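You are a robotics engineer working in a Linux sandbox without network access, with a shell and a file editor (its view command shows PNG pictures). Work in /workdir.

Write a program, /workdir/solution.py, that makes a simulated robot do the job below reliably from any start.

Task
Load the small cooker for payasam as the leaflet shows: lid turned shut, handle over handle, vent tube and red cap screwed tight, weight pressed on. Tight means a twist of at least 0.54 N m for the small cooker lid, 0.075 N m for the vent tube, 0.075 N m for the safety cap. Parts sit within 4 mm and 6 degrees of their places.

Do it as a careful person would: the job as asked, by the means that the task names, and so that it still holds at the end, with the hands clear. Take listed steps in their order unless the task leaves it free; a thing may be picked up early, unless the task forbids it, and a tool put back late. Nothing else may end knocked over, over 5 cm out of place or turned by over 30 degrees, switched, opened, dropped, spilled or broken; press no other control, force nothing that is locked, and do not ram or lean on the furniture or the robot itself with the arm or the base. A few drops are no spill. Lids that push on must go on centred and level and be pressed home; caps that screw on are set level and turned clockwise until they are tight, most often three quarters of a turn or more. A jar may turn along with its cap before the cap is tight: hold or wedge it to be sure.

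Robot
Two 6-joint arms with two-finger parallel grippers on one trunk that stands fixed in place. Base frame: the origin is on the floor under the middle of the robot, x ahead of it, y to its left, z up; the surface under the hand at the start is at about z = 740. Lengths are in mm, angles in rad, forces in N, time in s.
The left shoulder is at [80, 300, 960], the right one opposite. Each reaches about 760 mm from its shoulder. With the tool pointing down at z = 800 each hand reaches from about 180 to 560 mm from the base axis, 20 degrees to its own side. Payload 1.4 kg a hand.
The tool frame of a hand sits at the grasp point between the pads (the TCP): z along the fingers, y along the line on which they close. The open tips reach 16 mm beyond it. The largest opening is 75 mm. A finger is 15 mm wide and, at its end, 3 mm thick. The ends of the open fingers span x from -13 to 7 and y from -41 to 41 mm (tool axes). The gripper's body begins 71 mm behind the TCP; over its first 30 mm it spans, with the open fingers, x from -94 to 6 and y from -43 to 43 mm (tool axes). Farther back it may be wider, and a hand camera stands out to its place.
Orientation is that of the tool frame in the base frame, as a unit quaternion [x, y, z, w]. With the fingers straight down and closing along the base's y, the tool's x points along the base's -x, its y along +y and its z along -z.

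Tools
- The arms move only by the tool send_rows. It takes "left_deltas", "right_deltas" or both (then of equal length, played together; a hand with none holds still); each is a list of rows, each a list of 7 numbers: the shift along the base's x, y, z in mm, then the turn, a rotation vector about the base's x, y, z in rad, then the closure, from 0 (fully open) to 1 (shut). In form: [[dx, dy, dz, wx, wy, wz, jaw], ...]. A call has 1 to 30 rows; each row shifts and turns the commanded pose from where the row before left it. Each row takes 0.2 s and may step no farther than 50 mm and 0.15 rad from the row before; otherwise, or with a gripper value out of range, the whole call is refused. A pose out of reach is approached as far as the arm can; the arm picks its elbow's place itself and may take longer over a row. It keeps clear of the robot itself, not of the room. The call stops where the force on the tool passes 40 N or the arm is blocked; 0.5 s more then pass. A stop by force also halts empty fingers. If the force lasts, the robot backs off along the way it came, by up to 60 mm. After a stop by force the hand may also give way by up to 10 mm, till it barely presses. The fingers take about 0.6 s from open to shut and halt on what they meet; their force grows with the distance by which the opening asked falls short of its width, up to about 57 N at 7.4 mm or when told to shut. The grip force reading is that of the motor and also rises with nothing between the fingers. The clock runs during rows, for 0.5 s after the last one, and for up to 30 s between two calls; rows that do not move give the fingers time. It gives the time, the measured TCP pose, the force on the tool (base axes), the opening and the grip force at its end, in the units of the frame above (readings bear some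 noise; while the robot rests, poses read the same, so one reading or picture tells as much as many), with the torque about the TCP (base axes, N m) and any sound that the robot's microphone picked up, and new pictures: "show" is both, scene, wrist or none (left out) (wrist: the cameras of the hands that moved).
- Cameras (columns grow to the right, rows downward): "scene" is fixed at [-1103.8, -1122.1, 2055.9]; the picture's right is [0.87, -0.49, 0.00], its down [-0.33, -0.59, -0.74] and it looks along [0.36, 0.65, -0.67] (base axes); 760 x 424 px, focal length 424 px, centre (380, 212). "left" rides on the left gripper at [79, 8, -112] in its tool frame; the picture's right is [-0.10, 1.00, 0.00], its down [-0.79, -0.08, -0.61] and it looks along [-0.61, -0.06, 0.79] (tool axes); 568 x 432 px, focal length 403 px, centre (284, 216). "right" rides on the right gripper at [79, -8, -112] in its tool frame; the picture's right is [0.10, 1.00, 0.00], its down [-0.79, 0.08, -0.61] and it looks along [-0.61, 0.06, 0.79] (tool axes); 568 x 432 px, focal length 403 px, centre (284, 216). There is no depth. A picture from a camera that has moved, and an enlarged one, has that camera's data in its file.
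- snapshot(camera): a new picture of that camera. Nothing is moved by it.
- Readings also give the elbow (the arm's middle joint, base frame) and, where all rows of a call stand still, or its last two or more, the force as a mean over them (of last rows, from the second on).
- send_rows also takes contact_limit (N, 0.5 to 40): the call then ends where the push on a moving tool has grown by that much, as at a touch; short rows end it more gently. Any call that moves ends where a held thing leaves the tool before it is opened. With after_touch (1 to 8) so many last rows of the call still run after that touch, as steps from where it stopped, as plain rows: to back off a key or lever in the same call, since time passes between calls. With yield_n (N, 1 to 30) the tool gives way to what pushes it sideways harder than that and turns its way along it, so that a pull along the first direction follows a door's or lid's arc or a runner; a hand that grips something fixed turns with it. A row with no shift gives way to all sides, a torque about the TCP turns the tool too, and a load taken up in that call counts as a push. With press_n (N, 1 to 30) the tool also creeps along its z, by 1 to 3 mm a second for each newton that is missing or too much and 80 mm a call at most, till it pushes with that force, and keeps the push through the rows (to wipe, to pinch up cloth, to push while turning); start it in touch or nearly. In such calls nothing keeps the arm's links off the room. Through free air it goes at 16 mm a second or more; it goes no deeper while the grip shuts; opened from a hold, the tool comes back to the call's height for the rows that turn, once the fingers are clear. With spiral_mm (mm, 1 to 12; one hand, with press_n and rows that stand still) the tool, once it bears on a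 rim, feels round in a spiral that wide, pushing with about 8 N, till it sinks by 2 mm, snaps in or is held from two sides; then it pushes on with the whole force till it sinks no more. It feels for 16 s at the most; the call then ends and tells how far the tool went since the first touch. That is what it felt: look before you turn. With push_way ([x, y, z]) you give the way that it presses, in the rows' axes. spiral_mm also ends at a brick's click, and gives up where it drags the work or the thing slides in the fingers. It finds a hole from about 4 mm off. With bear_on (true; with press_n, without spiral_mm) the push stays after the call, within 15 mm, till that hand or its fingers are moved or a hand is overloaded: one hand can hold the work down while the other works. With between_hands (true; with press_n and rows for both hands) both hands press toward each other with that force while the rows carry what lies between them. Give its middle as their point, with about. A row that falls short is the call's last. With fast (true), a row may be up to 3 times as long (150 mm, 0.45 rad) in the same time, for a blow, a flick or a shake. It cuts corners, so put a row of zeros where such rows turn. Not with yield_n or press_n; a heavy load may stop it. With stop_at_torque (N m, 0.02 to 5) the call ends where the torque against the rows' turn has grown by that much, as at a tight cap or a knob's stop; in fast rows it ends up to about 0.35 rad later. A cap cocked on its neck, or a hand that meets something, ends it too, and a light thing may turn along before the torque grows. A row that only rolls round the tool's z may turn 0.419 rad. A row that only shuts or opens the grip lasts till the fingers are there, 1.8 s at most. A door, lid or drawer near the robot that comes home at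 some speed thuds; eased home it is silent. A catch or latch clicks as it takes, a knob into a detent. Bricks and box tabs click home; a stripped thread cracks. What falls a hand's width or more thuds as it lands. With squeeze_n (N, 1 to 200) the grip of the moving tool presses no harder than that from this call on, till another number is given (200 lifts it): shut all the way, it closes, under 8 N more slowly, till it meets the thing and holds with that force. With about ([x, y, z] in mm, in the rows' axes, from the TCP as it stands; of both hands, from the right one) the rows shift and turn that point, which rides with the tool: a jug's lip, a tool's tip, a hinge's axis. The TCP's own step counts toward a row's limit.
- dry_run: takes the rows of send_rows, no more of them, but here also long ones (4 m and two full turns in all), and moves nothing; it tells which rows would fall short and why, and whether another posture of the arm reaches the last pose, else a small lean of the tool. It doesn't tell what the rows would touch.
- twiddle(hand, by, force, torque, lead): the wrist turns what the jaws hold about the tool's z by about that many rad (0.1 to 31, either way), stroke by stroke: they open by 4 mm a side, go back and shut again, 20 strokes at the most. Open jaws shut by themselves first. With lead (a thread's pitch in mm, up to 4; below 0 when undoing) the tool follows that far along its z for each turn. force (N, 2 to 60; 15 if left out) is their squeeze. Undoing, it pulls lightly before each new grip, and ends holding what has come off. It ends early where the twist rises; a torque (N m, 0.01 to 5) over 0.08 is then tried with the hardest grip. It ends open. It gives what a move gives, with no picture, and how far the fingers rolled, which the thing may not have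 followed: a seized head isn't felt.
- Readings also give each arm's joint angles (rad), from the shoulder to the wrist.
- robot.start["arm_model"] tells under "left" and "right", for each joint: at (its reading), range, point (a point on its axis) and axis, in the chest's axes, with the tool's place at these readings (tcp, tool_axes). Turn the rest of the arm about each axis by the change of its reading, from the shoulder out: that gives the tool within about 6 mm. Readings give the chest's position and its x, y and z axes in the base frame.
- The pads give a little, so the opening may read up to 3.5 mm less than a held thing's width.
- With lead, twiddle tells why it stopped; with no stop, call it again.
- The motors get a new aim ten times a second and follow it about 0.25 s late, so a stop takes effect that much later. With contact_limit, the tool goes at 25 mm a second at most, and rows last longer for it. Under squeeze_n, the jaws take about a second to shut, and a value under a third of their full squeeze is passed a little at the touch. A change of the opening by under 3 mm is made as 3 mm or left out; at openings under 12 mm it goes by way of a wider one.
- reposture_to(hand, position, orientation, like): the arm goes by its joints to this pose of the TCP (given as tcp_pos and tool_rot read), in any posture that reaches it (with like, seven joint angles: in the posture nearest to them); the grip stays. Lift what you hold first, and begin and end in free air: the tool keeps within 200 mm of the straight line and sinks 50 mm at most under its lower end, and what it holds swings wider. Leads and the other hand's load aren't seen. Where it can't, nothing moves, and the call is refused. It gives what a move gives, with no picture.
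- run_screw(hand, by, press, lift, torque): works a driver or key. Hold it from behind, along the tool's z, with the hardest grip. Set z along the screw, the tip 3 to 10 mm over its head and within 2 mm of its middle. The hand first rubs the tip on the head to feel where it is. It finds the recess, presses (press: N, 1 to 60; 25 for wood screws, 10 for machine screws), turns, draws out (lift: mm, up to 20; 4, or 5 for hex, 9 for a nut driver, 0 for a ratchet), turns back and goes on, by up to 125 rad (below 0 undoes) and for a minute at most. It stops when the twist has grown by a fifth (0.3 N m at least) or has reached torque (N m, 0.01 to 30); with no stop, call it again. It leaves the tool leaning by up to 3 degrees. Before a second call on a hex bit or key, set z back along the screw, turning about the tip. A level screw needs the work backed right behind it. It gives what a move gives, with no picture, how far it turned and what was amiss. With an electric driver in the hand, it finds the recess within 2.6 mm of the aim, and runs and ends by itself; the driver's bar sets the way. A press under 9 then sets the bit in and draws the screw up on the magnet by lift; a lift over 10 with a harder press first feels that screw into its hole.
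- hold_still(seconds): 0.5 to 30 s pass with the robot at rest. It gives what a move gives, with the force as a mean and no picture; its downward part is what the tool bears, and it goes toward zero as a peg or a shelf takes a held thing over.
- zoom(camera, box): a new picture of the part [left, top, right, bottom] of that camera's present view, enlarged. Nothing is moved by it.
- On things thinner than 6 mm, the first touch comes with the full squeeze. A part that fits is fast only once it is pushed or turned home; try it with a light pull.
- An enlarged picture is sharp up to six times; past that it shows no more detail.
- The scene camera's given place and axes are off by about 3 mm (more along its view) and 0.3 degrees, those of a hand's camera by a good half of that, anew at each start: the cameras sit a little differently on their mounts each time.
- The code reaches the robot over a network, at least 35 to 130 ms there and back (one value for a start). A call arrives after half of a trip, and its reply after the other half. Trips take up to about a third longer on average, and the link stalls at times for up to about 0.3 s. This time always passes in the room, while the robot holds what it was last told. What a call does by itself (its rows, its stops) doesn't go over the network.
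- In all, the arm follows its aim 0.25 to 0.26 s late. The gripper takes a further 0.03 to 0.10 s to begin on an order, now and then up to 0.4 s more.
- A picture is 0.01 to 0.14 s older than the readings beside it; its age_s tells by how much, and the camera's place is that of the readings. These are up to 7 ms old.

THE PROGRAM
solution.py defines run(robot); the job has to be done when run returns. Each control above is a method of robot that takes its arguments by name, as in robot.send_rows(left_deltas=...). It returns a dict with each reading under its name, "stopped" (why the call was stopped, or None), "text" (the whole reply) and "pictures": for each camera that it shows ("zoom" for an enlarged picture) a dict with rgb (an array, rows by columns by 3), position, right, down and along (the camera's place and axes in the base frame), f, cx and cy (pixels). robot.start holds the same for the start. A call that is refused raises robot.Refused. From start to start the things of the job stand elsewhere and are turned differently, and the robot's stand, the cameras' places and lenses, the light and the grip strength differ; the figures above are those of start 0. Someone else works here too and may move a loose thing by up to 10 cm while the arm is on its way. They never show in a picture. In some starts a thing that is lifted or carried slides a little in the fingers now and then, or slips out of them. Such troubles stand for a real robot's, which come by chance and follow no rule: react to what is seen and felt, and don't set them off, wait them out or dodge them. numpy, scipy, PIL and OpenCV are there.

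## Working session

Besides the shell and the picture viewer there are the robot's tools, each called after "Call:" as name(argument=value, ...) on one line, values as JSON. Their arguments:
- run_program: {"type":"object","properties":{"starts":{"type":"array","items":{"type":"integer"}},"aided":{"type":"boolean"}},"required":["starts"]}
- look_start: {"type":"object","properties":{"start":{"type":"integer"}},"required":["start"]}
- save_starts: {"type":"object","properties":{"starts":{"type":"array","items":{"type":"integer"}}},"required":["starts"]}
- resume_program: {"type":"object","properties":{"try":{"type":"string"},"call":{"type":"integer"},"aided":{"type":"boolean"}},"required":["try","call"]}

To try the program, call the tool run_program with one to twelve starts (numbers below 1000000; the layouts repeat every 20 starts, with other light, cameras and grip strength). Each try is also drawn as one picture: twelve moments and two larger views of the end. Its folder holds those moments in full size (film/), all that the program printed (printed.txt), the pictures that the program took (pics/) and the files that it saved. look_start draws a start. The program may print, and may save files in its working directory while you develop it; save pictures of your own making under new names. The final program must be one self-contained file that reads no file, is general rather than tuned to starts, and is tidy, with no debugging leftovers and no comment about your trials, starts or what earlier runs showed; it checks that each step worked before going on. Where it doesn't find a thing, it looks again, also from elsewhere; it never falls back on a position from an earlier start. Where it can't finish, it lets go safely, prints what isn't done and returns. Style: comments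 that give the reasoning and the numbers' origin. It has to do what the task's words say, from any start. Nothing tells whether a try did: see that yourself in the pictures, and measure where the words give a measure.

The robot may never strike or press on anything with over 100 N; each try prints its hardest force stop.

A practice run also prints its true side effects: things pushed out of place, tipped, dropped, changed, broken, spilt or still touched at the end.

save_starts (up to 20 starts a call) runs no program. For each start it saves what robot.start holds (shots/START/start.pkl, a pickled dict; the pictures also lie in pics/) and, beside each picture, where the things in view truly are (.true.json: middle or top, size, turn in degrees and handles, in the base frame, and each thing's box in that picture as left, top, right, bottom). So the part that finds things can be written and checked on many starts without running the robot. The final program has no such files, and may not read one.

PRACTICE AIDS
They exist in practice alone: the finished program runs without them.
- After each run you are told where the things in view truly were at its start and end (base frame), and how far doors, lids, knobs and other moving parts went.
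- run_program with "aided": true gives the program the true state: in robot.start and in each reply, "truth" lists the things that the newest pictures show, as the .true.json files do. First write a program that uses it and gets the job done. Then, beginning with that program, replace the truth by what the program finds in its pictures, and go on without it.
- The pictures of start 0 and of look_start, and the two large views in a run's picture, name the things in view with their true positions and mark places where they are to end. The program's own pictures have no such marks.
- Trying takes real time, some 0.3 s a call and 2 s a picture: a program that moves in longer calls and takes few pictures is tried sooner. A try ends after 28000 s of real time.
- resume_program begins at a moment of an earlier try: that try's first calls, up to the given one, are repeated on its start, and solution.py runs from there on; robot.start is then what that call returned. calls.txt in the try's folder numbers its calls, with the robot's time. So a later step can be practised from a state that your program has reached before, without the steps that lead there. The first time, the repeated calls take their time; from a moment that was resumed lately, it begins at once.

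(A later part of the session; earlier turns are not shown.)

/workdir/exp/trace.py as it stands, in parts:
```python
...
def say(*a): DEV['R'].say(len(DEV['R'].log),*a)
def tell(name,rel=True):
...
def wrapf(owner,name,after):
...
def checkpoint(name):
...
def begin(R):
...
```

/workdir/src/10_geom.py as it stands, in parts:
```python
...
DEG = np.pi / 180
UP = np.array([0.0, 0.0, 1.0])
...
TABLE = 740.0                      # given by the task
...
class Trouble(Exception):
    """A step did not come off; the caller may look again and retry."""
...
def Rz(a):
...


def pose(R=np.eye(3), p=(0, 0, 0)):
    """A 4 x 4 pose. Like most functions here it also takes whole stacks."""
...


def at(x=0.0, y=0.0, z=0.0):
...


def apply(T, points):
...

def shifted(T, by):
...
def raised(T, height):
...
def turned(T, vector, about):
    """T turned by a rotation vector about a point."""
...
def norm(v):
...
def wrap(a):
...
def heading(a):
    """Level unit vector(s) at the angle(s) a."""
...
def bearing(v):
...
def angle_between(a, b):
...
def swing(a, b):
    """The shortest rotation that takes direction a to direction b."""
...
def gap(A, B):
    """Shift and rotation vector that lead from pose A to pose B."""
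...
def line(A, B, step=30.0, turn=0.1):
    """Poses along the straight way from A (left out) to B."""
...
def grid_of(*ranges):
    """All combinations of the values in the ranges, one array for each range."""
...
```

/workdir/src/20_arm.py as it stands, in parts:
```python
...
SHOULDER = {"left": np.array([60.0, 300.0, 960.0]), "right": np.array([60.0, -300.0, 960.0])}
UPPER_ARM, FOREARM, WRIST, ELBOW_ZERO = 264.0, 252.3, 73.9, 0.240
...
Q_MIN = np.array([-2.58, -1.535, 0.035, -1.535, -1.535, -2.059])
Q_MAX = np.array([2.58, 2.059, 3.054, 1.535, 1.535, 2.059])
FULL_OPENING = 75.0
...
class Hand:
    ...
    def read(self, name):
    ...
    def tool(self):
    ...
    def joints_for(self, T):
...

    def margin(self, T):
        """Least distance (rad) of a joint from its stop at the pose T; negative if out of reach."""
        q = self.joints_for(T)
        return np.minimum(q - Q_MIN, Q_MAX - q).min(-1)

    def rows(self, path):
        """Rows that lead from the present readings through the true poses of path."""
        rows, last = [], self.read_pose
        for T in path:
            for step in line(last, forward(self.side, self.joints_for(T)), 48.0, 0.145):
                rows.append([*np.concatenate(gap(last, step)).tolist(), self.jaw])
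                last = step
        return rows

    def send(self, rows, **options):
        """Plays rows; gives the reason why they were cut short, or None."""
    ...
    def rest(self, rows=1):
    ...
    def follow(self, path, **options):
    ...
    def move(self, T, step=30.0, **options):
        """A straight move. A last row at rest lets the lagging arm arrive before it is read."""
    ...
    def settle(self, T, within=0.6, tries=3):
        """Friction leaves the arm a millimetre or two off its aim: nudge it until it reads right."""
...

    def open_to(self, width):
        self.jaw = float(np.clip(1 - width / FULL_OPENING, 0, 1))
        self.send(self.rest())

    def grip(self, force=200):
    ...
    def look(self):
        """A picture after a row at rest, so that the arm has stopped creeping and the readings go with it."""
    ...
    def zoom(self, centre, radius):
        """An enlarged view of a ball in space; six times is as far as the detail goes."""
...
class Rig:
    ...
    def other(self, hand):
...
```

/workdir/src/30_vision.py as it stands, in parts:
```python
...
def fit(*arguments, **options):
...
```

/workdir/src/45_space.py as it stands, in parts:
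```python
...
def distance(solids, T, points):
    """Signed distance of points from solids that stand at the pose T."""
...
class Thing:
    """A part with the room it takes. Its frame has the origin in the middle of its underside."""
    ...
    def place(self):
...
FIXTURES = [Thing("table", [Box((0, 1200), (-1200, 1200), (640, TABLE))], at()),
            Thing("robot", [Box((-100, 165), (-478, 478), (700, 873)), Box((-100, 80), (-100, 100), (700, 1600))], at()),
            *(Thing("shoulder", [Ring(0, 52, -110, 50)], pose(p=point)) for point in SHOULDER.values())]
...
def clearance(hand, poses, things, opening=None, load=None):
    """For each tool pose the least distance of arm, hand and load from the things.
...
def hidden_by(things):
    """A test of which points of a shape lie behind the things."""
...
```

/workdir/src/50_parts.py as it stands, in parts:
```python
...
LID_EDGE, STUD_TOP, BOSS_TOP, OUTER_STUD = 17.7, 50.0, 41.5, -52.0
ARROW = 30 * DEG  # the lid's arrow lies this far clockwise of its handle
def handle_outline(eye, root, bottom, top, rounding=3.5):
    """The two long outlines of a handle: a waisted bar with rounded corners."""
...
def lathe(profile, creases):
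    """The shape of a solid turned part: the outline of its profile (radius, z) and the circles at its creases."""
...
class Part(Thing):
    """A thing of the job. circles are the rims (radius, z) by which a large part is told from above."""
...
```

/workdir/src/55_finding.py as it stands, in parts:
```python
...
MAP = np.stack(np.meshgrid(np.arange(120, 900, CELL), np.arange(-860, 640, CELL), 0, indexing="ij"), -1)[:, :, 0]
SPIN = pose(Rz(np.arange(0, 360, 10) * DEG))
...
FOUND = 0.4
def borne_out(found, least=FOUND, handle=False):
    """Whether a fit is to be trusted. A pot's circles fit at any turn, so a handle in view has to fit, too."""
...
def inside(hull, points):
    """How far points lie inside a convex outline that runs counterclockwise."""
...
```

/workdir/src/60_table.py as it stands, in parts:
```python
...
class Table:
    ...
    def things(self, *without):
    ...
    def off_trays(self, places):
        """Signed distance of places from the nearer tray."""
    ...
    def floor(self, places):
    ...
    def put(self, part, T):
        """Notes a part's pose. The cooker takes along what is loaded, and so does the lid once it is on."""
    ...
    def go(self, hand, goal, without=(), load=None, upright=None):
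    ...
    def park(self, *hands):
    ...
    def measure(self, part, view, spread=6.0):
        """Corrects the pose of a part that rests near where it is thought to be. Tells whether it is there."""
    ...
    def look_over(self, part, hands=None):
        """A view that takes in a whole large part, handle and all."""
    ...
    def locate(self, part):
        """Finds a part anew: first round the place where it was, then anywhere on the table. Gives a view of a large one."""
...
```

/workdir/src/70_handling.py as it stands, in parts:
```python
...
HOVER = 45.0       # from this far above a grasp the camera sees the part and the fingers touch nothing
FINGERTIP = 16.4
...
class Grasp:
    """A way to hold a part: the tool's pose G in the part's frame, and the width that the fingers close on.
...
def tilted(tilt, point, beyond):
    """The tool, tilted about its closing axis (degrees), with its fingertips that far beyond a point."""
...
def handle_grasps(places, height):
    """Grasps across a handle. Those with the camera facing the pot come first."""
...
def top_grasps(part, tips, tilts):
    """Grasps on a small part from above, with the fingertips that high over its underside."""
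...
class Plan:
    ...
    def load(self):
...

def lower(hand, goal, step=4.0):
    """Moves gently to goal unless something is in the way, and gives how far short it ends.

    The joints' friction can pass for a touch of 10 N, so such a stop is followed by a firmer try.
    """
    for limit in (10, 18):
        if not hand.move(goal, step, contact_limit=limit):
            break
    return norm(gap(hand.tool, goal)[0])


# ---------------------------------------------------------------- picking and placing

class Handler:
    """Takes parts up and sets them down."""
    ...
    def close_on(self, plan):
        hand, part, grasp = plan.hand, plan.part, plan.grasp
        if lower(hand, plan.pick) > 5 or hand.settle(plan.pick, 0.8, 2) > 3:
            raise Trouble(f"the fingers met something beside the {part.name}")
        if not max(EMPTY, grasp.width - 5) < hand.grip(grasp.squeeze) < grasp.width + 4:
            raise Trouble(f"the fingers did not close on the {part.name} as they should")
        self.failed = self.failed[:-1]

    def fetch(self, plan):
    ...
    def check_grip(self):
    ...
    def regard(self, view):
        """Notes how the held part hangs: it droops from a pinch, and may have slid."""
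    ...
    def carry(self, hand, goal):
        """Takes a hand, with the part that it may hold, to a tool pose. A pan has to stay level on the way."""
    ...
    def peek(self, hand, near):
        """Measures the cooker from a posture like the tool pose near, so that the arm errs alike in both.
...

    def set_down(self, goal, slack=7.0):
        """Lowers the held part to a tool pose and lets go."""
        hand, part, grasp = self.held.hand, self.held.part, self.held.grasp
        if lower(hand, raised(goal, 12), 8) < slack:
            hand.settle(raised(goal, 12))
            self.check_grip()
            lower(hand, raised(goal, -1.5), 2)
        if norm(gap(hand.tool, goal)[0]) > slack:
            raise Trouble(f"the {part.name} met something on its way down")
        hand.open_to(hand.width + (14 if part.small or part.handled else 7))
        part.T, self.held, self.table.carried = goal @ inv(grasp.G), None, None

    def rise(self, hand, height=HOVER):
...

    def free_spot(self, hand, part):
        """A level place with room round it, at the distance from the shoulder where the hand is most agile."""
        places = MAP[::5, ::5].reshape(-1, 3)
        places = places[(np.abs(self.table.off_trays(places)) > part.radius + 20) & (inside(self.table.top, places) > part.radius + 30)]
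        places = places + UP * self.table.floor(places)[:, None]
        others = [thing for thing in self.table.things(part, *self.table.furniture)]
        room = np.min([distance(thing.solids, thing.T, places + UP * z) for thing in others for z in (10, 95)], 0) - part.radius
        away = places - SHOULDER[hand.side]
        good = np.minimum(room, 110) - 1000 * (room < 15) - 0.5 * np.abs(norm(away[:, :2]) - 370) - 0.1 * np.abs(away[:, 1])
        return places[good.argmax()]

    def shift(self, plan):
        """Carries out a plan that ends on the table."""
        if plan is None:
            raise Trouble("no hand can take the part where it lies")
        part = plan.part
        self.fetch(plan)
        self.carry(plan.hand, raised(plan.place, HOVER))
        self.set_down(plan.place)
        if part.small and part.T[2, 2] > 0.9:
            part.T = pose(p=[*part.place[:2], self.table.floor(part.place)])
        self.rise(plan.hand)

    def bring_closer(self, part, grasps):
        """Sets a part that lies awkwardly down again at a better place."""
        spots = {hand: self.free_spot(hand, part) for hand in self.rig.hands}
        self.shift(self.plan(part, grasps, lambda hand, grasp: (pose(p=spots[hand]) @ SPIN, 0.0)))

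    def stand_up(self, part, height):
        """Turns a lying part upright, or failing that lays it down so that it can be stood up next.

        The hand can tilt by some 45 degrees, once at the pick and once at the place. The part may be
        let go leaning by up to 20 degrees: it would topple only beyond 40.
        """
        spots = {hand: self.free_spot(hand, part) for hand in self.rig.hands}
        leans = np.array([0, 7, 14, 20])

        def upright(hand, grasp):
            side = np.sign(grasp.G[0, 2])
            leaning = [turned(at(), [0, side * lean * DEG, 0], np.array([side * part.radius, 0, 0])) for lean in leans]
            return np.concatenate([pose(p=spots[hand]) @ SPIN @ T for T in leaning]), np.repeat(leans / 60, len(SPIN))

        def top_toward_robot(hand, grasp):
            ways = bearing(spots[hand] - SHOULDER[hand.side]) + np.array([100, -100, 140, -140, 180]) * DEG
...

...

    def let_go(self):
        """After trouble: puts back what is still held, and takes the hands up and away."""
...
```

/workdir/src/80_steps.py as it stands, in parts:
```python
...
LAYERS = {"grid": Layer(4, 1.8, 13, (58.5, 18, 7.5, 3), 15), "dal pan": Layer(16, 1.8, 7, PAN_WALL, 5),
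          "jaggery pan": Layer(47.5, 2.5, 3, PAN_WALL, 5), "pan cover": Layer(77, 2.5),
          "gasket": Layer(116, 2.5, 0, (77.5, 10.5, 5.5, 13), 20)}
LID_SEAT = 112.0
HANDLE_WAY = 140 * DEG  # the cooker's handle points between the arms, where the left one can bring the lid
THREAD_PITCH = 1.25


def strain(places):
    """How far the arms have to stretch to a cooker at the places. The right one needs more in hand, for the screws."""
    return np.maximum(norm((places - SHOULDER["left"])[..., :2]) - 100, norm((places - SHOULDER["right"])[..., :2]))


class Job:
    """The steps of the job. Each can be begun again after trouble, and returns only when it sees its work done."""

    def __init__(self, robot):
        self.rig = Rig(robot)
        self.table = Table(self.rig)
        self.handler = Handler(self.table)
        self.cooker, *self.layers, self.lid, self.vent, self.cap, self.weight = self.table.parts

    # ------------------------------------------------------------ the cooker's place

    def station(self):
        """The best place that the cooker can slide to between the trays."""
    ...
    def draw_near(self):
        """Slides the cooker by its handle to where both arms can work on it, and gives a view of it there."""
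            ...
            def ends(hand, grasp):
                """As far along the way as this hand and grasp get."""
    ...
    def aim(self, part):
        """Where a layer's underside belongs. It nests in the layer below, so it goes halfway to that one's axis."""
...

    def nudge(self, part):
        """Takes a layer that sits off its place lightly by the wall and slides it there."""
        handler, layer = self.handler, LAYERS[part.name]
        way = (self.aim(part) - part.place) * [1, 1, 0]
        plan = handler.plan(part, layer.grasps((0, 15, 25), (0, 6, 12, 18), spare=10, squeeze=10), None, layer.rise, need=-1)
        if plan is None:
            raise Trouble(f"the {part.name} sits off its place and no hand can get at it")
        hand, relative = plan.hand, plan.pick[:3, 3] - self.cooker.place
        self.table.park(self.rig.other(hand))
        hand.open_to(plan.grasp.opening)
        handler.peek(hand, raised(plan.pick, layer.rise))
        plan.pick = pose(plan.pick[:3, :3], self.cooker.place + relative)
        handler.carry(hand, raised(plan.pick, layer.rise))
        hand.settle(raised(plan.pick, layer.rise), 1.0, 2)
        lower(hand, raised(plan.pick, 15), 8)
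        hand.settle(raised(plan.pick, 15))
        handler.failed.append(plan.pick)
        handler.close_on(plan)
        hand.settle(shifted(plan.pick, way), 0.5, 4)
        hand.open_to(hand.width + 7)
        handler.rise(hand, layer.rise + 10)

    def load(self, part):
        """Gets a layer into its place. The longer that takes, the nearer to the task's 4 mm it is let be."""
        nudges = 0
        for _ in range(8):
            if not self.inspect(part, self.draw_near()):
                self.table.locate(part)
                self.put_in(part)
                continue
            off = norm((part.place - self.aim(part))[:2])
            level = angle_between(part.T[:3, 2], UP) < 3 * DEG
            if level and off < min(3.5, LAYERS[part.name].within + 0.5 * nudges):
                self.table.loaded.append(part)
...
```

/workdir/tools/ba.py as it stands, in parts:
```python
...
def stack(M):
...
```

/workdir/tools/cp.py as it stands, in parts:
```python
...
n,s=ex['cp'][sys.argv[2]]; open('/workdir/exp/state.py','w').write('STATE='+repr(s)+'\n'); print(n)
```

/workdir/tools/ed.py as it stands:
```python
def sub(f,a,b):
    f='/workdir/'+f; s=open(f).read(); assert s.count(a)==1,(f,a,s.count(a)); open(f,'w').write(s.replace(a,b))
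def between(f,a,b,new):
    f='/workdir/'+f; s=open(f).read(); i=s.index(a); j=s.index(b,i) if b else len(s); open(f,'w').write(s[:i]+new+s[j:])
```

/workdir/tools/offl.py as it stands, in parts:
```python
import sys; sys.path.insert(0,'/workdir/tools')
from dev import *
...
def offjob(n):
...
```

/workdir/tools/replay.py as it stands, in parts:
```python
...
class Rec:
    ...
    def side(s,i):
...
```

```bash
cd /workdir && python3 - <<'E'
import sys; sys.path.insert(0,'tools')
from ed import *
f='src/20_arm.py'
between(f,'    def margin(self, T):','    def rows(self, path):','''    def margin(self, T):
        """Least distance (rad) of a joint from its stop at the pose T; negative if out of reach.

        A nearly straight elbow is as bad as a stop, so 250 mm of reach in hand count as one radian.
        """
        q = self.joints_for(T)
        in_hand = (UPPER_ARM + FOREARM) * (1 - np.cos((q[..., 2] - ELBOW_ZERO) / 2))
        return np.minimum(np.minimum(q - Q_MIN, Q_MAX - q).min(-1), in_hand / 250)

''')
sub(f,'''        """Rows that lead from the present readings through the true poses of path."""''','''        """Rows that lead from the present readings through the true poses of path.

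        They add to the robot's last aim, so each call makes up for what friction left over from the one before.
        """''')
sub(f,'''    def open_to(self, width):''','''    def sink(self, depth):
        """Lowers the aim by depth, whatever is in the way, and gives how far the tool has followed."""
        before, count = self.tool[2, 3], int(abs(depth) / 2) + 1
        self.send([[0, 0, -depth / count, 0, 0, 0, self.jaw]] * count + self.rest())
        return before - self.tool[2, 3]

    def open_to(self, width):''')
f='src/70_handling.py'
between(f,'def lower(hand, goal, step=4.0):','# ---------------------------------------------------------------- picking','''def lower(hand, goal):
    """Comes down gently on goal unless something is in the way, and gives how far from it the tool ends.

    It goes in stages, each of which corrects the one before while the joints keep their sense of turning.
    Their friction can pass for a touch of 10 N, so such a stop is followed by a firmer try.
    """
    for height, step in (22, 8), (10, 4), (4, 3), (0, 2):
        stage = raised(goal, height)
        if hand.tool[2, 3] > stage[2, 3] + 3 or height == 0:
            if hand.move(stage, step, contact_limit=10) and hand.move(stage, step, contact_limit=18):
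                break
            if hand.tool[2, 3] > stage[2, 3] + 5:
                break
    return norm(gap(hand.tool, goal)[0])


''')
sub(f,"if lower(hand, plan.pick) > 5 or hand.settle(plan.pick, 0.8, 2) > 3:","if lower(hand, plan.pick) > 4:")
sub(f,'''        if lower(hand, raised(goal, 12), 8) < slack:
            hand.settle(raised(goal, 12))
            self.check_grip()
            lower(hand, raised(goal, -1.5), 2)
        if norm(gap(hand.tool, goal)[0]) > slack:
            raise Trouble(f"the {part.name} met something on its way down")
        hand.open_to(hand.width + (14 if part.small or part.handled else 7))
        part.T, self.held, self.table.carried = goal @ inv(grasp.G), None, None
''','''        short = lower(hand, raised(goal, -1.5))
        self.check_grip()
        if short > slack:
            raise Trouble(f"the {part.name} met something on its way down")
        self.release(goal @ inv(grasp.G))

    def release(self, T):
        """Lets go of the held part, which then stands at the pose T."""
        hand, part = self.held.hand, self.held.part
        hand.open_to(hand.width + (16 if part.small or part.handled else 7))
        part.T, self.held, self.table.carried = T, None, None
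''')
sub(f,"def set_down(self, goal, slack=7.0):","def set_down(self, goal, slack=8.5):")
between(f,'    def bring_closer(self, part, grasps):','    def stand_up','''    def bring_closer(self, part, grasps, yaw=None):
        """Sets a part that lies awkwardly down again at a better place, turned toward yaw if that is given."""
        targets, others = {}, self.table.things(part, *self.table.furniture) + FIXTURES[1:]
        for hand in self.rig.hands:
            poses = pose(p=self.free_spot(hand, part)) @ SPIN
            room = np.min([distance(thing.solids, thing.T, apply(poses, part.corners)).min(1) for thing in others], 0)
            turn = 0 if yaw is None else np.abs(wrap(bearing(poses[:, :3, 0]) - yaw))
            targets[hand] = poses, np.where(room > 10, 0.5 * turn, np.inf)
        self.shift(self.plan(part, grasps, lambda hand, grasp: targets[hand]))

''')
f='src/80_steps.py'
between(f,'    def nudge(self, part):','    def load(self, part):','''    def nudge(self, part):
        """Slides a layer that sits off its place there, holding it lightly.

        The hand does not get down to the grid's wall, so the grid is dragged with the shut fingers' tips.
        """
        handler, layer = self.handler, LAYERS[part.name]
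        way = (self.aim(part) - part.place) * [1, 1, 0]
        if part.face == "holed":
            grasps = [Grasp(tilted(tilt, (x, 0, 11), 0), 0, 0, cost=abs(x) / 100) for x, tilt in zip(*grid_of((-30, -15, 0, 15, 30), (10, 18, 26)))]
        else:
            grasps = layer.grasps((0, 15, 25), (0, 6, 12, 18), spare=10, squeeze=10)
        plan = handler.plan(part, grasps, None, layer.rise, need=-1)
        if plan is None:
            raise Trouble(f"the {part.name} sits off its place and no hand can get at it")
        hand, relative = plan.hand, plan.pick[:3, 3] - self.cooker.place
        self.table.park(self.rig.other(hand))
        hand.open_to(plan.grasp.opening)
        handler.peek(hand, raised(plan.pick, layer.rise))
        plan.pick = pose(plan.pick[:3, :3], self.cooker.place + relative)
        handler.carry(hand, raised(plan.pick, layer.rise))
        hand.settle(raised(plan.pick, layer.rise), 1.0, 2)
        if plan.grasp.width:
            handler.failed.append(plan.pick)
            handler.close_on(plan)
        else:
            lower(hand, plan.pick)
            hand.sink(3)  # about 6 N
        hand.settle(shifted(hand.tool, way), 0.6, 4)
        if plan.grasp.width:
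            hand.open_to(hand.width + 7)
        handler.rise(hand, layer.rise + 10)

''')
sub(f,'''LID_SEAT = 112.0
HANDLE_WAY = 140 * DEG  # the cooker's handle points between the arms, where the left one can bring the lid
THREAD_PITCH = 1.25
''','''LID_SEAT = 112.0
HANDLE_WAY = 140 * DEG  # the cooker's handle points between the arms, where the left one can bring the lid


class Post:
    """What a small part goes onto: its place x along the lid, and the heights of its tip and of the part's seat.

    shape is that of the post, with its origin at the seat. waist is where the part is held when it lies.
    """

    def __init__(self, x, tip, seat, shape, waist):
        self.x, self.tip, self.seat, self.shape, self.waist = x, tip, seat, shape, waist


STUD = lathe([(10.3, 0), (10.3, 0.5), (4, 0.51), (4, 9)], [(10.3, 0.5), (4, 9)])
SPOUT = lathe([(7, 0), (4, 0.01), (4, 12), (2.7, 14)], [(7, 0), (2.7, 14), (1.3, 14)])
POSTS = {"vent tube": Post(0, STUD_TOP, 41, STUD, 9), "red cap": Post(OUTER_STUD, STUD_TOP, 41, STUD, 8),
         "weight": Post(0, 73, 59, SPOUT, 14)}
TIPS = 2.5               # the fingertips end this high over a small part's underside
FULL_THREAD = 1150 * DEG  # 4 mm of thread at a pitch of 1.25 mm
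''')
open(f,'a').write('''
    # ------------------------------------------------------------ the lid

    def lid_seat(self, turn):
        return pose(Rz(self.cooker.yaw + turn), self.cooker.place + UP * LID_SEAT)

    def see_lid(self):
        """Looks whether the lid lies on the cooker, and if so notes how both are turned. Tells whether it is seated."""
        table, cooker, lid = self.table, self.cooker, self.lid
        view, was_on = table.look_over(cooker), lid in table.loaded
        for _ in range(2):
            guess = lid.T if was_on else self.lid_seat(ARROW)
            found = fit(lid.shape, [view], guess, (5, 5, 4), (3, 3, 5), apply(guess, UP * LID_EDGE))
            if borne_out(found, handle=True) or not was_on:
                break
            view = table.locate(lid)
        if not borne_out(found, handle=True):
            table.loaded = [part for part in table.loaded if part is not lid]
            return False
        if not was_on:
            table.loaded.append(lid)
        seated = angle_between(found.T[:3, 2], UP) < 1.8 * DEG and found.place[2] < TABLE + LID_SEAT + 3
        if seated:
            # The lid's skirt centres it on the cooker, of which only the handle still shows.
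            table.put(cooker, pose(Rz(cooker.yaw), [*found.place[:2], TABLE]))
            handle = fit(lambda eye: handle_outline(eye, 90, 85, 100), [view], cooker.T, (0.5, 0.5, 1), (0, 0, 6),
                         hidden=hidden_by([Thing("lid", lid.solids, found.T)]))
            if handle.support > FOUND and handle.count > 15:
                table.put(cooker, pose(Rz(bearing(handle.T[:3, 0])), cooker.place))
        lid.T = self.lid_seat(bearing(found.T[:3, 0]) - cooker.yaw) if seated else found.T
        return seated

    def put_lid_on(self):
        """Sets the lid on level with its arrow over the cooker's handle, where its lugs pass the cooker's."""
        table, handler, lid = self.table, self.handler, self.lid
        if lid not in table.loaded:
            self.draw_near()
            table.locate(lid)
        plan = handler.plan(lid, handle_grasps((112, 125), 10), lambda hand, grasp: (self.lid_seat(ARROW)[None], 0.0), 40)
        if plan is None:
            return handler.bring_closer(lid, handle_grasps((112, 135), 10), HANDLE_WAY + ARROW)
        table.loaded = [part for part in table.loaded if part is not lid]
        handler.fetch(plan)
        handler.peek(plan.hand, raised(plan.place, 60))
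        goal = self.lid_seat(ARROW) @ plan.G
        handler.carry(plan.hand, raised(goal, 35))
        plan.hand.settle(raised(goal, 35), 1.0, 2)
        handler.set_down(goal, 14)
        lid.T = self.lid_seat(ARROW)
        handler.rise(plan.hand)

    def swing_lid(self):
        """Pushes the lid's handle most of the way round. Loose fingers can't tilt the lid, as a grip could."""
        table, handler, lid = self.table, self.handler, self.lid
        end = self.lid_seat(4 * DEG)
        plan = handler.plan(lid, handle_grasps((140, 160), 13), lambda hand, grasp: (end[None], 0.0))
        if plan is None:
            raise Trouble("no hand can reach the lid's handle")
        hand = plan.hand
        table.park(self.rig.other(hand))
        hand.open_to(plan.grasp.opening)
        table.go(hand, raised(plan.pick, HOVER))
        if not table.measure(lid, hand.look()) or lower(hand, lid.T @ plan.grasp.G) > 4:
            raise Trouble("the fingers don't get round the lid's handle")
        hand.open_to(34)
        hand.follow(line(lid.T, self.lid_seat(4 * DEG), turn=0.025) @ plan.grasp.G)
        lid.T = self.lid_seat(6 * DEG)
        hand.open_to(plan.grasp.opening)
        handler.rise(hand)

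    def tighten_lid(self):
        """Squeezes the two handles into line, and then the lid against its stop. Tells whether it met that.

        For the second squeeze the fingers lean by 12 degrees, so that one bears on the lid's handle alone and
        the other on the cooker's. 10 N at 125 mm from the axis is a twist of 1.25 N m, twice what is asked.
        """
        table, handler, cooker, lid = self.table, self.handler, self.cooker, self.lid
        apart, hinge = wrap(lid.yaw - cooker.yaw), np.array([125, 0, 107.0])
        grasps = [Grasp(pose(Rz(turn), hinge) @ tilted(tilt, (0, 0, 0), 22), 30, 45, cost=abs(tilt - 10) / 60 + 0.2 * (turn == 0))
                  for turn, tilt in zip(*grid_of((0, np.pi), (-20, -5, 10, 25)))]
        leaning = turned(at(), [12 * DEG, 0, 0], hinge)
        both = Part("handles", cooker.solids, cooker.shape, cooker.circles)
        both.T = pose(Rz(cooker.yaw + apart / 2), cooker.place)
        plan = handler.plan(both, grasps, lambda hand, grasp: ((both.T @ leaning)[None], 0.0), 60, riders=[cooker, *table.loaded])
        if plan is None:
            raise Trouble("no hand can reach round both handles")
        hand = plan.hand
        table.park(self.rig.other(hand))
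        hand.open_to(FULL_OPENING)
        table.go(hand, raised(plan.pick, 65))
        if not table.measure(lid, hand.look()):
            raise Trouble("the cooker is not where it was")
        between = pose(Rz(cooker.yaw + apart / 2), cooker.place)
        if lower(hand, between @ plan.grasp.G) > 5:
            raise Trouble("the fingers don't get round both handles")
        in_line = hand.grip(16)
        hand.open_to(54)
        hand.move(between @ leaning @ plan.grasp.G, 5)
        hand.settle(between @ leaning @ plan.grasp.G, 1.0, 2)
        at_stop = hand.grip(10)
        hand.open_to(56)
        hand.move(between @ plan.grasp.G, 5)
        table.put(cooker, between)
        lid.T = self.lid_seat(0)
        handler.rise(hand, 70)
        # The handles are 30 mm wide. Slanted across both they measure 37 mm, or 32 if the lid slid on.
        return in_line < 34 and 34 < at_stop < 41

    def close_lid(self):
        tight = False
        for _ in range(10):
            seated = self.see_lid()
            apart = abs(wrap(self.lid.yaw - self.cooker.yaw))
            if seated and tight and apart < 3 * DEG:
                return
            if not seated:
                self.put_lid_on()
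            elif apart > 13 * DEG:
                self.swing_lid()
            tight = seated and apart <= 13 * DEG and self.tighten_lid()
        raise Trouble("the lid does not turn shut")

    # ------------------------------------------------------------ vent tube, cap and weight

    def seat(self, part):
        post = POSTS[part.name]
        return apply(self.lid.T, [post.x, 0, post.seat])

    def sweep(self, hand, part):
        """The tool's poses round a part on its post, clockwise from as far back as the hand can roll."""
        seat = self.seat(part)
        yaws = bearing(seat - SHOULDER[hand.side]) - np.arange(-130, 131, 5) * DEG
        poses = pose(Rz(yaws), seat) @ tilted(0, UP * TIPS, 0)
        ways = np.stack([poses, raised(poses, 45)], 1)
        good = (hand.margin(ways).min(1) > 0.1) & (clearance(hand, poses, self.table.things(part), 36) > -1.5)
        stretches = np.split(np.arange(len(good)), np.nonzero(~good)[0])
        return poses[max((k[good[k]] for k in stretches), key=len)]

    def on_post(self, part, view):
        """The fit of a small part on its post, or None."""
        guess = pose(p=self.seat(part) + UP * 3)
        close = view.hand.zoom(apply(guess, UP * part.height / 2), 32)
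        found = fit(part.shape, [close], guess, (1.5, 1.5, 4), (3, 3, 0), grain=0.25)
        return found if borne_out(found) else None

    def slip_on(self, part):
        """Takes an upright part and slips it over its post. Gives the hand that still holds it, or None."""
        table, handler, post = self.table, self.handler, POSTS[part.name]
        sweeps = {hand: self.sweep(hand, part) for hand in self.rig.hands}

        def starts(hand, grasp):
            """A screw is set on with the wrist wound back, since its thread takes only after some turning."""
            poses = sweeps[hand] if len(sweeps[hand]) > 18 else at()[None]
            left = np.arange(len(poses), 0, -1) * 5 * DEG
            return poses @ inv(grasp.G), 0.0 if part is self.weight else np.maximum(220 * DEG - left, 0)

        plan = handler.plan(part, top_grasps(part, TIPS, (0,)), starts, 45, need=-2)
        if plan is None:
            return handler.bring_closer(part, top_grasps(part, TIPS, (0, 15, 30, 42)))
        hand, hover = plan.hand, UP * (post.tip - post.seat + 2.5 * part.radius)  # from there the post's tip shows
        handler.fetch(plan)
        handler.carry(hand, shifted(plan.place, hover))
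        for _ in range(4):
            hand.settle(pose(plan.place[:3, :3], self.seat(part) + hover + UP * (FINGERTIP + TIPS)), 1.0, 2)
            if not table.measure(self.lid, hand.look()):
                raise Trouble("the cooker is not where it was")
            close = hand.zoom(self.seat(part) + 0.75 * hover, 32)
            handler.regard(close)
            found = fit(post.shape, [close], pose(p=self.seat(part)), (2, 2, 0.3), hidden=hidden_by([part]), grain=0.25)
            if not borne_out(found):
                raise Trouble(f"the place for the {part.name} does not show")
            upright = swing(part.T[:3, 2], UP) @ part.T[:3, :3]
            over = pose(upright, found.place + UP * (post.tip - post.seat + 2)) @ plan.G
            # The hole leaves 1 mm of play and lets the part sink 5 mm; failing that, it is sought round about.
            for offset in (np.zeros(3), *(1.5 * heading(np.arange(3) * 2.1 + _))):
                lower(hand, shifted(over, offset))
                hand.settle(shifted(over, offset), 0.6, 3)
                hand.sink(7)
                if hand.tool[2, 3] < over[2, 3] - 4.6:
                    handler.check_grip()
                    return hand
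                hand.sink(-10)
        raise Trouble(f"the {part.name} does not find its place")

    def bring(self, part):
        """Gets a small part from wherever it lies onto its post. Gives the hand that still holds it."""
        for _ in range(6):
            self.table.locate(part)
            if part.T[2, 2] < 0.9:
                self.handler.stand_up(part, POSTS[part.name].waist)
                continue
            hand = self.slip_on(part)
            if hand:
                return hand
        raise Trouble(f"the {part.name} can't be brought to its place")

    def twist(self, hand, part, angle):
        """Turns the hand clockwise about the part's post, lets go and rolls back."""
        start, count = hand.tool, int(angle / (8 * DEG)) + 1
        way = [turned(start, -UP * angle * k / count, self.seat(part)) for k in range(1, count + 1)]
        hand.follow([*way, way[-1]], stop_at_torque=0.45)
        torque = hand.read("ft_torque")[2]
        hand.open_to(2 * part.radius + 18)
        done = int(norm(gap(start, hand.tool)[1]) / angle * count) if angle < np.pi else count
        hand.follow([*way[:done][::-2], start, start])
        return torque

    def screw_on(self, part):
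        """Screws the vent tube or the cap on, stroke by stroke.

        Held with 8 N, the part slips in the fingers once it is tight. Then a short stroke with a hard grip
        has to turn the whole cooker along, which takes about 0.25 N m: three times the twist that is asked.
        """
        table, handler, lid = self.table, self.handler, self.lid
        found, wound = self.on_post(part, self.draw_near()), 0.0
        if found and found.place[2] < self.seat(part)[2] + 6.5:
            hand = max(self.rig.hands, key=lambda hand: len(self.sweep(hand, part)))
            table.park(self.rig.other(hand))
            hand.open_to(2 * part.radius + 18)
            part.T = found.T
            table.go(hand, raised(self.sweep(hand, part)[0], 45))
            if not table.measure(lid, hand.look()) or lower(hand, raised(self.sweep(hand, part)[0], 2)) > 4:
                raise Trouble(f"the fingers don't get round the {part.name}")
        else:
            hand = self.bring(part)
            hand.sink(2)
            wound = min(200, 5 * len(self.sweep(hand, part)) - 15) * DEG
            handler.held, table.carried = None, None
            self.twist(hand, part, wound)
            hand.sink(-2)
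        tested = None
        for _ in range(24):
            view = hand.look()
            if not table.measure(lid, view):
                raise Trouble("the cooker is not where it was")
            found = self.on_post(part, view)
            if found is None:
                raise Trouble(f"the {part.name} is no longer on its stud")
            part.T, height = pose(p=self.seat(part)), found.place[2] - self.seat(part)[2]
            if tested is not None and wrap(tested - lid.yaw) > 10 * DEG and height < 2.5:
                table.loaded.append(part)
                return handler.rise(hand, 60)
            test = tested is None and wound > FULL_THREAD
            way = raised(self.sweep(hand, part), np.clip(height, 0, 4))
            hand.settle(way[0], 0.8, 3)
            if abs(hand.grip(200 if test else 8) - 2 * part.radius) > 4:
                raise Trouble(f"the fingers did not close on the {part.name} as they should")
            angle = 30 * DEG if test else min(200, 5 * len(way) - 5) * DEG
            tested, wound = lid.yaw if test else None, wound + angle
            self.twist(hand, part, angle)
        raise Trouble(f"the {part.name} does not get tight")

    def press_on(self, part):
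        """Presses the weight onto the vent tube. Such a fit takes up to 25 N."""
        table, handler = self.table, self.handler
        self.draw_near()
        hand = self.bring(part)
        hand.grip()
        hand.send(hand.rest(12), press_n=30)
        hand.send(hand.rest(2))
        handler.release(pose(p=self.seat(part)))
        view = hand.look()
        table.measure(self.lid, view)
        self.on_post(part, view)
        handler.rise(hand, 60)
''')
open('src/90_run.py','w').write('''

# ---------------------------------------------------------------- the run

def attempt(job, step, *arguments):
    """Does a step. After trouble it lets go and begins the step again, which starts with a fresh look."""
    for tries_left in range(5, -1, -1):
        try:
            return step(*arguments)
        except (Trouble, job.rig.robot.Refused) as trouble:
            print(f"Trouble: {trouble}.")
            job.handler.let_go()
            if not tries_left:
                raise


def run(robot):
    job = Job(robot)
    steps = [("find the parts", job.table.survey),
             *((f"put the {part.name} in place", job.load, part) for part in job.layers),
             ("turn the lid shut", job.close_lid),
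             ("screw on the vent tube", job.screw_on, job.vent),
             ("screw on the red cap", job.screw_on, job.cap),
             ("press on the weight", job.press_on, job.weight),
             ("take the hands clear", job.table.park, *job.rig.hands)]
    try:
        while steps:
            attempt(job, *steps[0][1:])
            steps.pop(0)
        print("Done.")
    except (Trouble, robot.Refused):
        print("Not done: " + "; ".join(step[0] for step in steps) + ".")
''')
open('exp/m3.py','w').write('''
wrapf(Hand,'sink',lambda r,h,d:say(' sink',d,round(r,1),h.force))
wrapf(Job,'see_lid',lambda r,s:say('see_lid',r,f'apart{wrap(s.lid.yaw-s.cooker.yaw)/DEG:.1f}',tell('lid'),tell('cooker')))
wrapf(Job,'tighten_lid',lambda r,s:say('tighten',r))
wrapf(Job,'twist',lambda r,s,h,p,a:say('twist',p.name,round(a/DEG),'M',r,tell(p.name)))
wrapf(Job,'on_post',lambda r,s,p,v:say('on_post',p.name,r and (r.place-s.seat(p)),tell(p.name),tell('cooker')))
@traced
def run(R):
    J=begin(R)
    steps=[(p.name,J.load,p) for p in J.layers]+[('lid',J.close_lid),('vent tube',J.screw_on,J.vent),('red cap',J.screw_on,J.cap),('weight',J.press_on,J.weight)]
    for name,*step in steps:
        if name in [p.name for p in J.table.loaded]: continue
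        attempt(J,*step); checkpoint(name)
        if name==globals().get('UNTIL'): break
    J.table.park(*J.rig.hands)
''')
E
cat mk.sh tools/cp.py; ls tools | tr '\n' ' '
```

```text
#!/bin/bash
cd /workdir; cat src/*.py exp/logger.py exp/trace.py "$@" > solution.py; python3 -m py_compile solution.py
# cp.py RUN NAME -> exp/state.py ; prints the call to resume from (relative to that run's own start)
import sys,pickle
st,log,ex=pickle.load(open(f'/workdir/runs/{sys.argv[1]}/log.pkl','rb'))
n,s=ex['cp'][sys.argv[2]]; open('/workdir/exp/state.py','w').write('STATE='+repr(s)+'\n'); print(n)
ba.py ba2.py cal2.py cal3.py cal4.py cal5.py cal6.py cal7.py cp.py dev.py dims.py ed.py errm.py errm2.py errm3.py fits.py full.py inpot.py lay.py meas.py offl.py pics.py plot.py replay.py rs.py rz.py sfm.py surv.py tr.py traycal.py vis.py 
```

```bash
cd /workdir && cat > tools/plans.py <<'E'
import sys; sys.path.insert(0,'/workdir/tools')
from offl import *
class Stop(Exception): pass
def check(n):
    J=offjob(n); t=J.table; H=J.handler; out=[]
    if any(p.T is None for p in t.parts): out.append('missing:'+','.join(p.name for p in t.parts if p.T is None))
    t.put(J.cooker,pose(Rz(HANDLE_WAY),J.station())); out.append(str(J.cooker.place[:2].round()))
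    plans=[]; P=Handler.plan
    def plan(*a,**k):
        p=P(H,*a,**k); plans.append(p); return p
    H.plan=plan
    def stop(*a,**k): raise Stop
    H.fetch=stop; t.park=stop; t.locate=lambda p:None; J.draw_near=lambda:None
    def do(f,*a):
        plans.clear()
        try: f(*a)
        except Stop: pass
        except Trouble as e: out.append('TROUBLE'); return None
        p=plans[-1]; out.append('-'*(len(plans)-1)+f'{p.hand.side[0]}{p.good:.1f}'); return p
    def move(f,part,*a):
        for k in range(3):
            p=do(f,*a)
            if p is None or len(plans)==1: return
            part.T=p.place@inv(p.grasp.G)
    for part in J.layers:
        move(J.put_in,part,part); part.T=pose(p=J.aim(part)); 
        if n<3: out.append('('); do(J.nudge,part); out.append(')')
        t.loaded.append(part)
    out.append('| lid'); move(J.put_lid_on,J.lid); J.lid.T=J.lid_seat(ARROW); t.loaded.append(J.lid); do(J.swing_lid); J.lid.T=J.lid_seat(6*DEG); do(J.tighten_lid); J.lid.T=J.lid_seat(0)
    for part in(J.vent,J.cap,J.weight):
        out.append('| '+part.name[0]+str([len(J.sweep(h,part))*5 for h in J.rig.hands]))
        if part.T is None: continue
        for k in range(3):
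            if part.T[2,2]>0.9: break
            p=do(H.stand_up,part,POSTS[part.name].waist)
            if p is None: break
            part.T=p.place@inv(p.grasp.G)
            if part.T[2,2]>0.9: part.T=pose(p=[*part.place[:2],t.floor(part.place)])
        if part.T[2,2]>0.9:
            for k in range(2):
                p=do(J.slip_on,part)
                if p is None or len(plans)==1: break
                part.T=p.place@inv(p.grasp.G)
        part.T=pose(p=J.seat(part)); t.loaded.append(part); t.put(J.cooker,J.cooker.T@pose(Rz(-0.4)))
    print(n,' '.join(out),flush=True)
for n in map(int,sys.argv[1:]): check(n)
E
(time python3 tools/plans.py 0 1 2 3 4 5 6 7 8 9) > /tmp/p1 2>&1 & python3 tools/plans.py 10 11 12 13 14 15 16 17 18 19 > /tmp/p2 2>&1; wait; cat /tmp/p1 /tmp/p2 | cut -c1-220
```

```text
0 [ 339. -140.] r1.9 ( r0.7 ) r2.0 ( r0.4 ) r2.2 ( r0.6 ) r3.0 ( r1.0 ) r1.5 ( r0.5 ) | lid l2.3 r3.0 l3.0 | v[0, 235] -r2.3 r1.5 r2.3 | r[0, 235] r2.3 | w[0, 235] r1.8 r2.7
1 [ 409. -145.] -l2.8 -l3.0 -l3.0 ( r0.7 ) r2.0 ( r0.4 ) r2.2 ( r0.6 ) r2.9 ( r1.0 ) r1.5 ( r0.5 ) | lid l2.0 r3.0 r3.0 | v[0, 235] r-0.1 r2.3 | r[0, 100] r-2.2 | w[0, 55] r2.0 -r1.8 -r1.8
2 [ 339. -110.] l1.7 ( r0.7 ) r2.0 ( r0.4 ) r2.2 ( r0.6 ) r3.0 ( r1.0 ) r1.5 ( l0.5 ) | lid l2.6 r3.0 l3.0 | v[0, 235] -r2.2 r1.8 r2.3 | r[0, 235] r2.3 | w[0, 235] r2.6 r2.6
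3 [339. -70.] l1.9 r2.0 r2.2 l2.9 r1.5 | lid l2.7 l3.0 l3.0 | v[0, 235] r0.6 r2.3 | r[0, 235] r2.3 | w[0, 95] r2.6 r2.6
4 [ 382. -132.] r1.5 r2.0 r2.2 r3.0 r1.5 | lid l2.0 r3.0 l3.0 | v[0, 235] TROUBLE | r[0, 235] r2.3 | w[0, 90] r2.6 -r1.8 -r1.8
5 [336. -95.] l1.8 r2.0 r2.2 r3.0 r1.5 | lid l2.7 l3.0 l3.0 | v[0, 235] r1.7 r2.3 | r[0, 235] r2.3 | w[0, 235] r2.5 r2.6
6 [ 339. -160.] r1.8 r2.0 r2.2 r3.0 r1.5 | lid l1.8 r3.0 l3.0 | v[0, 235] r1.4 r2.3 | r[0, 235] r2.3 | w[0, 235] r1.8 r2.7
7 [381. -74.] l1.6 r2.0 r2.2 l2.9 r1.5 | lid l2.7 l3.0 l3.0 | v[0, 85] -r2.2 r1.8 -r1.8 -r1.8 | r[0, 100] r-2.2 | w[0, 40] r1.6 -r1.8 -r1.8
8 [ 384. -102.] l1.3 r2.0 r2.2 r2.9 r1.5 | lid l2.4 r3.0 l3.0 | v[0, 235] -r-1.2 -r2.3 -r2.3 | r[0, 235] r2.2 | w[0, 55] r2.1 -r1.8 -r1.8
9 missing:red cap [ 338. -135.] r1.8 r2.0 r2.2 r3.0 r1.5 | lid l2.3 r3.0 l3.0 | v[0, 235] r1.8 r2.3 | r[0, 235] | w[0, 235] r1.5 r2.7

real	1m25.693s
user	1m24.257s
sys	0m0.942s
10 [ 338. -144.] r1.7 r2.0 r2.2 r3.0 r1.5 | lid l2.2 r3.0 l3.0 | v[0, 235] -r1.5 r1.8 r2.3 | r[0, 235] r2.3 | w[0, 235] r2.2 r2.7
11 [ 375. -108.] l1.3 r2.0 r2.2 r2.9 r1.5 | lid l2.4 r3.0 l3.0 | v[0, 235] r1.2 r2.3 | r[0, 235] r2.3 | w[0, 75] r2.2 -r1.8 -r1.8
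12 [336.  -4.] l1.9 l2.0 r2.2 l3.0 r1.5 | lid l2.7 l3.0 l3.0 | v[50, 60] -r2.3 r1.8 -r1.8 -r1.8 | r[0, 90] -r1.7 -r1.8 | w[15, 20] r2.5 -r1.8 -r1.8
13 missing:weight [340. -68.] l1.9 r2.0 r2.2 r2.9 r1.5 | lid l2.7 l3.0 l3.0 | v[0, 235] r1.7 r2.3 | r[0, 235] r2.3 | w[0, 90]
14 missing:vent tube [433.  -3.] l1.7 r1.9 r2.1 l2.9 r1.5 | lid l2.6 l3.0 l3.0 | v[0, 0] | r[0, 0] -r1.7 -r1.8 | w[0, 0] r1.9 -r1.8 -r1.8
15 [340. -66.] l1.9 r2.0 r2.2 l2.9 r1.5 | lid l2.7 l3.0 l3.0 | v[0, 235] -r2.2 r1.8 r2.3 | r[0, 235] r2.3 | w[0, 85] r2.2 -r1.8 -r1.8
16 [ 339. -105.] l1.7 r2.0 r2.2 r3.0 r1.5 | lid -l0.9 l2.3 r3.0 l3.0 | v[0, 235] r1.8 r2.3 | r[0, 235] r2.3 | w[0, 235] r2.1 r2.6
17 [339. -79.] l1.8 r2.0 r2.2 r3.0 r1.5 | lid l2.7 l3.0 l3.0 | v[0, 235] -r1.9 r1.5 r2.3 | r[0, 235] r2.3 | w[0, 235] r2.5 r2.6
18 missing:vent tube [ 339. -130.] r1.9 r2.0 r2.2 r3.0 r1.5 | lid l2.4 r3.0 l3.0 | v[0, 235] | r[0, 235] r2.3 | w[0, 235] r2.0 r2.7
19 [337. -52.] l1.9 r2.0 r2.2 l3.0 r1.5 | lid l2.7 l3.0 l3.0 | v[0, 235] -r1.8 r1.8 r2.3 | r[0, 235] r2.3 | w[0, 70] r1.6 -r1.8 -r1.8
```

```bash
cd /workdir && python3 - <<'E'
import sys; sys.path.insert(0,'tools')
from ed import *
f='src/70_handling.py'
between(f,'    def free_spot(self, hand, part):','    def shift(self, plan):','''    def free_spot(self, hand, part):
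        """A level place with room round it that the hand can reach.

        It lies as nearly as may be 370 mm from the shoulder that is nearest to the cooker: there that arm is most agile.
        """
        table, places = self.table, MAP[::5, ::5].reshape(-1, 3)
        places = places[(np.abs(table.off_trays(places)) > part.radius + 20) & (inside(table.top, places) > part.radius + 30)]
        places = places + UP * table.floor(places)[:, None]
        others = table.things(part, *table.furniture) + FIXTURES[1:]
        room = np.min([distance(thing.solids, thing.T, places + UP * z) for thing in others for z in (10, 95)], 0) - part.radius
        own = SHOULDER[hand.side]
        away = places - (own if part.handled else min(SHOULDER.values(), key=lambda point: norm(point - table.cooker.place)))
        good = (np.minimum(room, 110) - 1000 * (room < 15) - np.abs(norm(away[:, :2]) - 370) - 0.1 * np.abs(away[:, 1])
                - 3 * np.maximum(norm((places - own)[:, :2]) - 500, 0))
        return places[good.argmax()]

''')
f='src/80_steps.py'
between(f,'    def sweep(self, hand, part):','    def on_post','''    def sweep(self, hand, part, grasp):
        """The longest run of tool poses, 5 degrees apart and clockwise, that hold a part on its post with a grasp."""
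        seat = self.seat(part)
        poses = pose(Rz(bearing(seat - SHOULDER[hand.side]) - np.arange(-130, 131, 5) * DEG), seat) @ grasp.G
        good = (hand.margin(raised(poses, 5)) > 0.07) & (clearance(hand, poses, self.table.things(part), 38) > -1.5)
        run = max((k[good[k]] for k in np.split(np.arange(len(good)), np.nonzero(~good)[0])), key=len)
        # It has to begin where the hand can come down from above.
        return poses[run[np.cumsum(hand.margin(raised(poses[run], HOVER)) > 0.04) > 0]]

''')
between(f,'        sweeps = {hand: self.sweep','        if plan is None:\n            return handler.bring_closer(part, top_grasps','''
        def starts(hand, grasp):
            """A screw is set on with the wrist wound back. The tool is tilted only where it would not reach otherwise."""
            poses = self.sweep(hand, part, grasp)
            to_go = np.arange(len(poses), 0, -1) * 5 * DEG
            if len(poses) < 12:
                return at()[None], np.inf
            return poses @ inv(grasp.G), 0.0 if part is self.weight else 0.3 * np.maximum(220 * DEG - to_go, 0)

        plan = handler.plan(part, top_grasps(part, TIPS, (0, 10, 20)), starts, need=-2)
''')
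sub(f,"hand.settle(pose(plan.place[:3, :3], self.seat(part) + hover + UP * (FINGERTIP + TIPS)), 1.0, 2)","hand.settle(pose(yaw, self.seat(part) + hover) @ plan.grasp.G, 1.0, 2)")
sub(f,"        handler.fetch(plan)\n        handler.carry(hand, shifted(plan.place, hover))","        yaw = (plan.place @ inv(plan.grasp.G))[:3, :3]\n        handler.fetch(plan)\n        handler.carry(hand, shifted(plan.place, hover))")
between(f,'        found, wound = self.on_post(part, self.draw_near()), 0.0','        tested = None','''        found, wound = self.on_post(part, self.draw_near()), 0.0
        if found and found.place[2] < self.seat(part)[2] + 6.5:
            options = [(hand, grasp) for hand in self.rig.hands for grasp in top_grasps(part, TIPS, (0, 10, 20))]
            hand, grasp = max(options, key=lambda option: len(self.sweep(option[0], part, option[1])) - 30 * option[1].cost)
            table.park(self.rig.other(hand))
            hand.open_to(2 * part.radius + 18)
            part.T = found.T
            table.go(hand, raised(self.sweep(hand, part, grasp)[0], HOVER))
            if not table.measure(lid, hand.look()) or lower(hand, raised(self.sweep(hand, part, grasp)[0], 2)) > 4:
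                raise Trouble(f"the fingers don't get round the {part.name}")
        else:
            plan = self.bring(part)
            hand, grasp = plan.hand, plan.grasp
            way = self.sweep(hand, part, grasp)
            wound = min(40, len(way) - 1 - np.abs(way - hand.tool)[:, :3, :3].sum((1, 2)).argmin()) * 5 * DEG
            hand.sink(2)
            handler.held, table.carried = None, None
            self.twist(hand, part, wound)
            hand.sink(-2)
''')
sub(f,"way = raised(self.sweep(hand, part), np.clip(height, 0, 4))","way = raised(self.sweep(hand, part, grasp), np.clip(height, 0, 4))")
sub(f,"                    return hand\n","                    return plan\n")
sub(f,"""Gives the hand that still holds it, or None.""","Gives the plan by which it is still held, or None.")
sub(f,"""Gives the hand that still holds it.""","Gives the plan by which it is still held.")
sub(f,"""            hand = self.slip_on(part)
            if hand:
                return hand""","""            plan = self.slip_on(part)
            if plan:
                return plan""")
sub(f,"        hand = self.bring(part)\n        hand.grip()","        hand = self.bring(part).hand\n        hand.grip()")
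sub(f,"hand.send(hand.rest(12), press_n=30)","hand.send(hand.rest(12), press_n=30, push_way=[0, 0, -1])")
sub('tools/plans.py',"str([len(J.sweep(h,part))*5 for h in J.rig.hands])","str([max(len(J.sweep(h,part,g))*5 for h in J.rig.hands) for g in top_grasps(part,TIPS,(0,10,20))])")
sub('tools/plans.py',"if n<3:","if n<0:")
E
(python3 tools/plans.py 1 7 8 ) > /tmp/p1 2>&1 & python3 tools/plans.py 12 14 19 > /tmp/p2 2>&1; wait; cat /tmp/p1 /tmp/p2 | cut -c1-220; python3 - <<'E'
import sys; sys.path.insert(0,'/workdir/tools')
from offl import *
for n in(4,8):
    J=offjob(n); v=J.vent; print(n,v.middle,bearing(v.T[:3,2])/DEG,bearing(v.middle-SHOULDER['right'])/DEG,norm((v.middle-SHOULDER['right'])[:2]),J.handler.free_spot(J.rig.right,v),J.table.trays[1])
E
```

```text
1 [ 409. -145.] -l2.8 -l3.0 -l3.0 r2.0 r2.2 r2.9 r1.5 | lid l2.0 r3.0 r3.0 | v[235, 235, 215] r-0.1 r2.3 | r[235, 235, 215] r2.2 | w[235, 235, 205] r2.0 r2.5
7 [381. -74.] l1.6 r2.0 r2.2 l2.9 r1.5 | lid l2.7 l3.0 l3.0 | v[235, 235, 210] -r2.2 r1.8 r2.2 | r[235, 235, 215] r2.2 | w[235, 230, 200] r1.6 r2.5
8 [ 384. -102.] l1.3 r2.0 r2.2 r2.9 r1.5 | lid l2.4 r3.0 l3.0 | v[235, 235, 215] -r-1.2 -r2.3 -r2.3 | r[235, 235, 215] r2.2 | w[235, 235, 205] r2.1 r2.5
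12 [336.  -4.] l1.9 l2.0 r2.2 l3.0 r1.5 | lid l2.7 l3.0 l3.0 | v[235, 235, 215] -r2.3 r1.8 r2.2 | r[235, 235, 210] r2.2 | w[235, 220, 200] r2.5 r2.4
14 missing:vent tube [433.  -3.] l1.7 r1.9 r2.1 l2.9 r1.5 | lid l2.6 l3.0 l3.0 | v[0, 0, 155] | r[0, 0, 130] r0.2 | w[0, 0, 140] r1.9 r1.9
19 [337. -52.] l1.9 r2.0 r2.2 l3.0 r1.5 | lid l2.7 l3.0 l3.0 | v[245, 235, 215] -r1.8 r1.8 r2.3 | r[245, 235, 215] r2.3 | w[245, 235, 210] r1.6 r2.5
4 [ 718. -436.  750.] 152.0 -11.677851278416117 671.9077317608422 [ 430. -260.  740.] [ 485. -505.    0.]
8 [ 654. -491.  750.] -23.0 -17.82513334581113 623.9527225679843 [ 420. -210.  740.] [ 485. -455.    0.]
```

```bash
cd /workdir && cat > /tmp/a.py <<'E'
import sys; sys.path.insert(0,'/workdir/tools')
from offl import *
J=offjob(1); t=J.table; H=J.handler; t.put(J.cooker,pose(Rz(HANDLE_WAY),J.station())); g=J.layers[0]
print(t.trays,t.top[0],[(p.name,p.place[:2].round()) for p in(g,J.lid,J.layers[3])]); s=H.free_spot(J.rig.left,g); print(s,norm((s-SHOULDER['right'])[:2]),norm((s-SHOULDER['left'])[:2]))
J=offjob(8); t=J.table; H=J.handler; t.put(J.cooker,pose(Rz(HANDLE_WAY),J.station())); v=J.vent
for p in J.layers+[J.lid]: p.T=pose(p=J.cooker.place)
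H.shift=lambda p:p and (print(p.good,p.pick[:3,3],p.pick[:3,2],p.grasp.width,p.grasp.G[:3,2],(p.place@inv(p.grasp.G))[:3,2:]),setattr(v,'T',p.place@inv(p.grasp.G)))
for k in range(3): H.stand_up(v,9)
E
python3 /tmp/a.py | tr -s ' ' | tr '\n' ' ' | fold -w 200
```

```text
[[ 513. 156. -0.07]  [ 513. -505. 0.03]] [ 328. -900.] [('grid', array([583., 10.])), ('lid', array([521., 260.])), ('pan cover', array([441., 6.]))] [420. 460. 740.] 840.9518416651455 393.95431207184
42 -1.2326644338633188 [ 639.73 -487. 759.53] [ 0.6 -0.08 -0.79] 20 [0.79 0. 0.61] [[ -0.17 432.78]  [ 0.98 -315.76]  [ -0. 754. ]] 2.3099999999999996 [ 431.3 -307.39 766.4 ] [ 0. -0. -1.] 20 [ 1. 0. 
-0.] [[ -0.17 432.78]  [ 0.98 -315.76]  [ 0. 754. ]] 2.31 [ 431.3 -307.39 766.4 ] [ 0. -0. -1.] 20 [ 1. 0. -0.] [[ -0.17 432.78]  [ 0.98 -315.76]  [ 0. 754. ]] 
```

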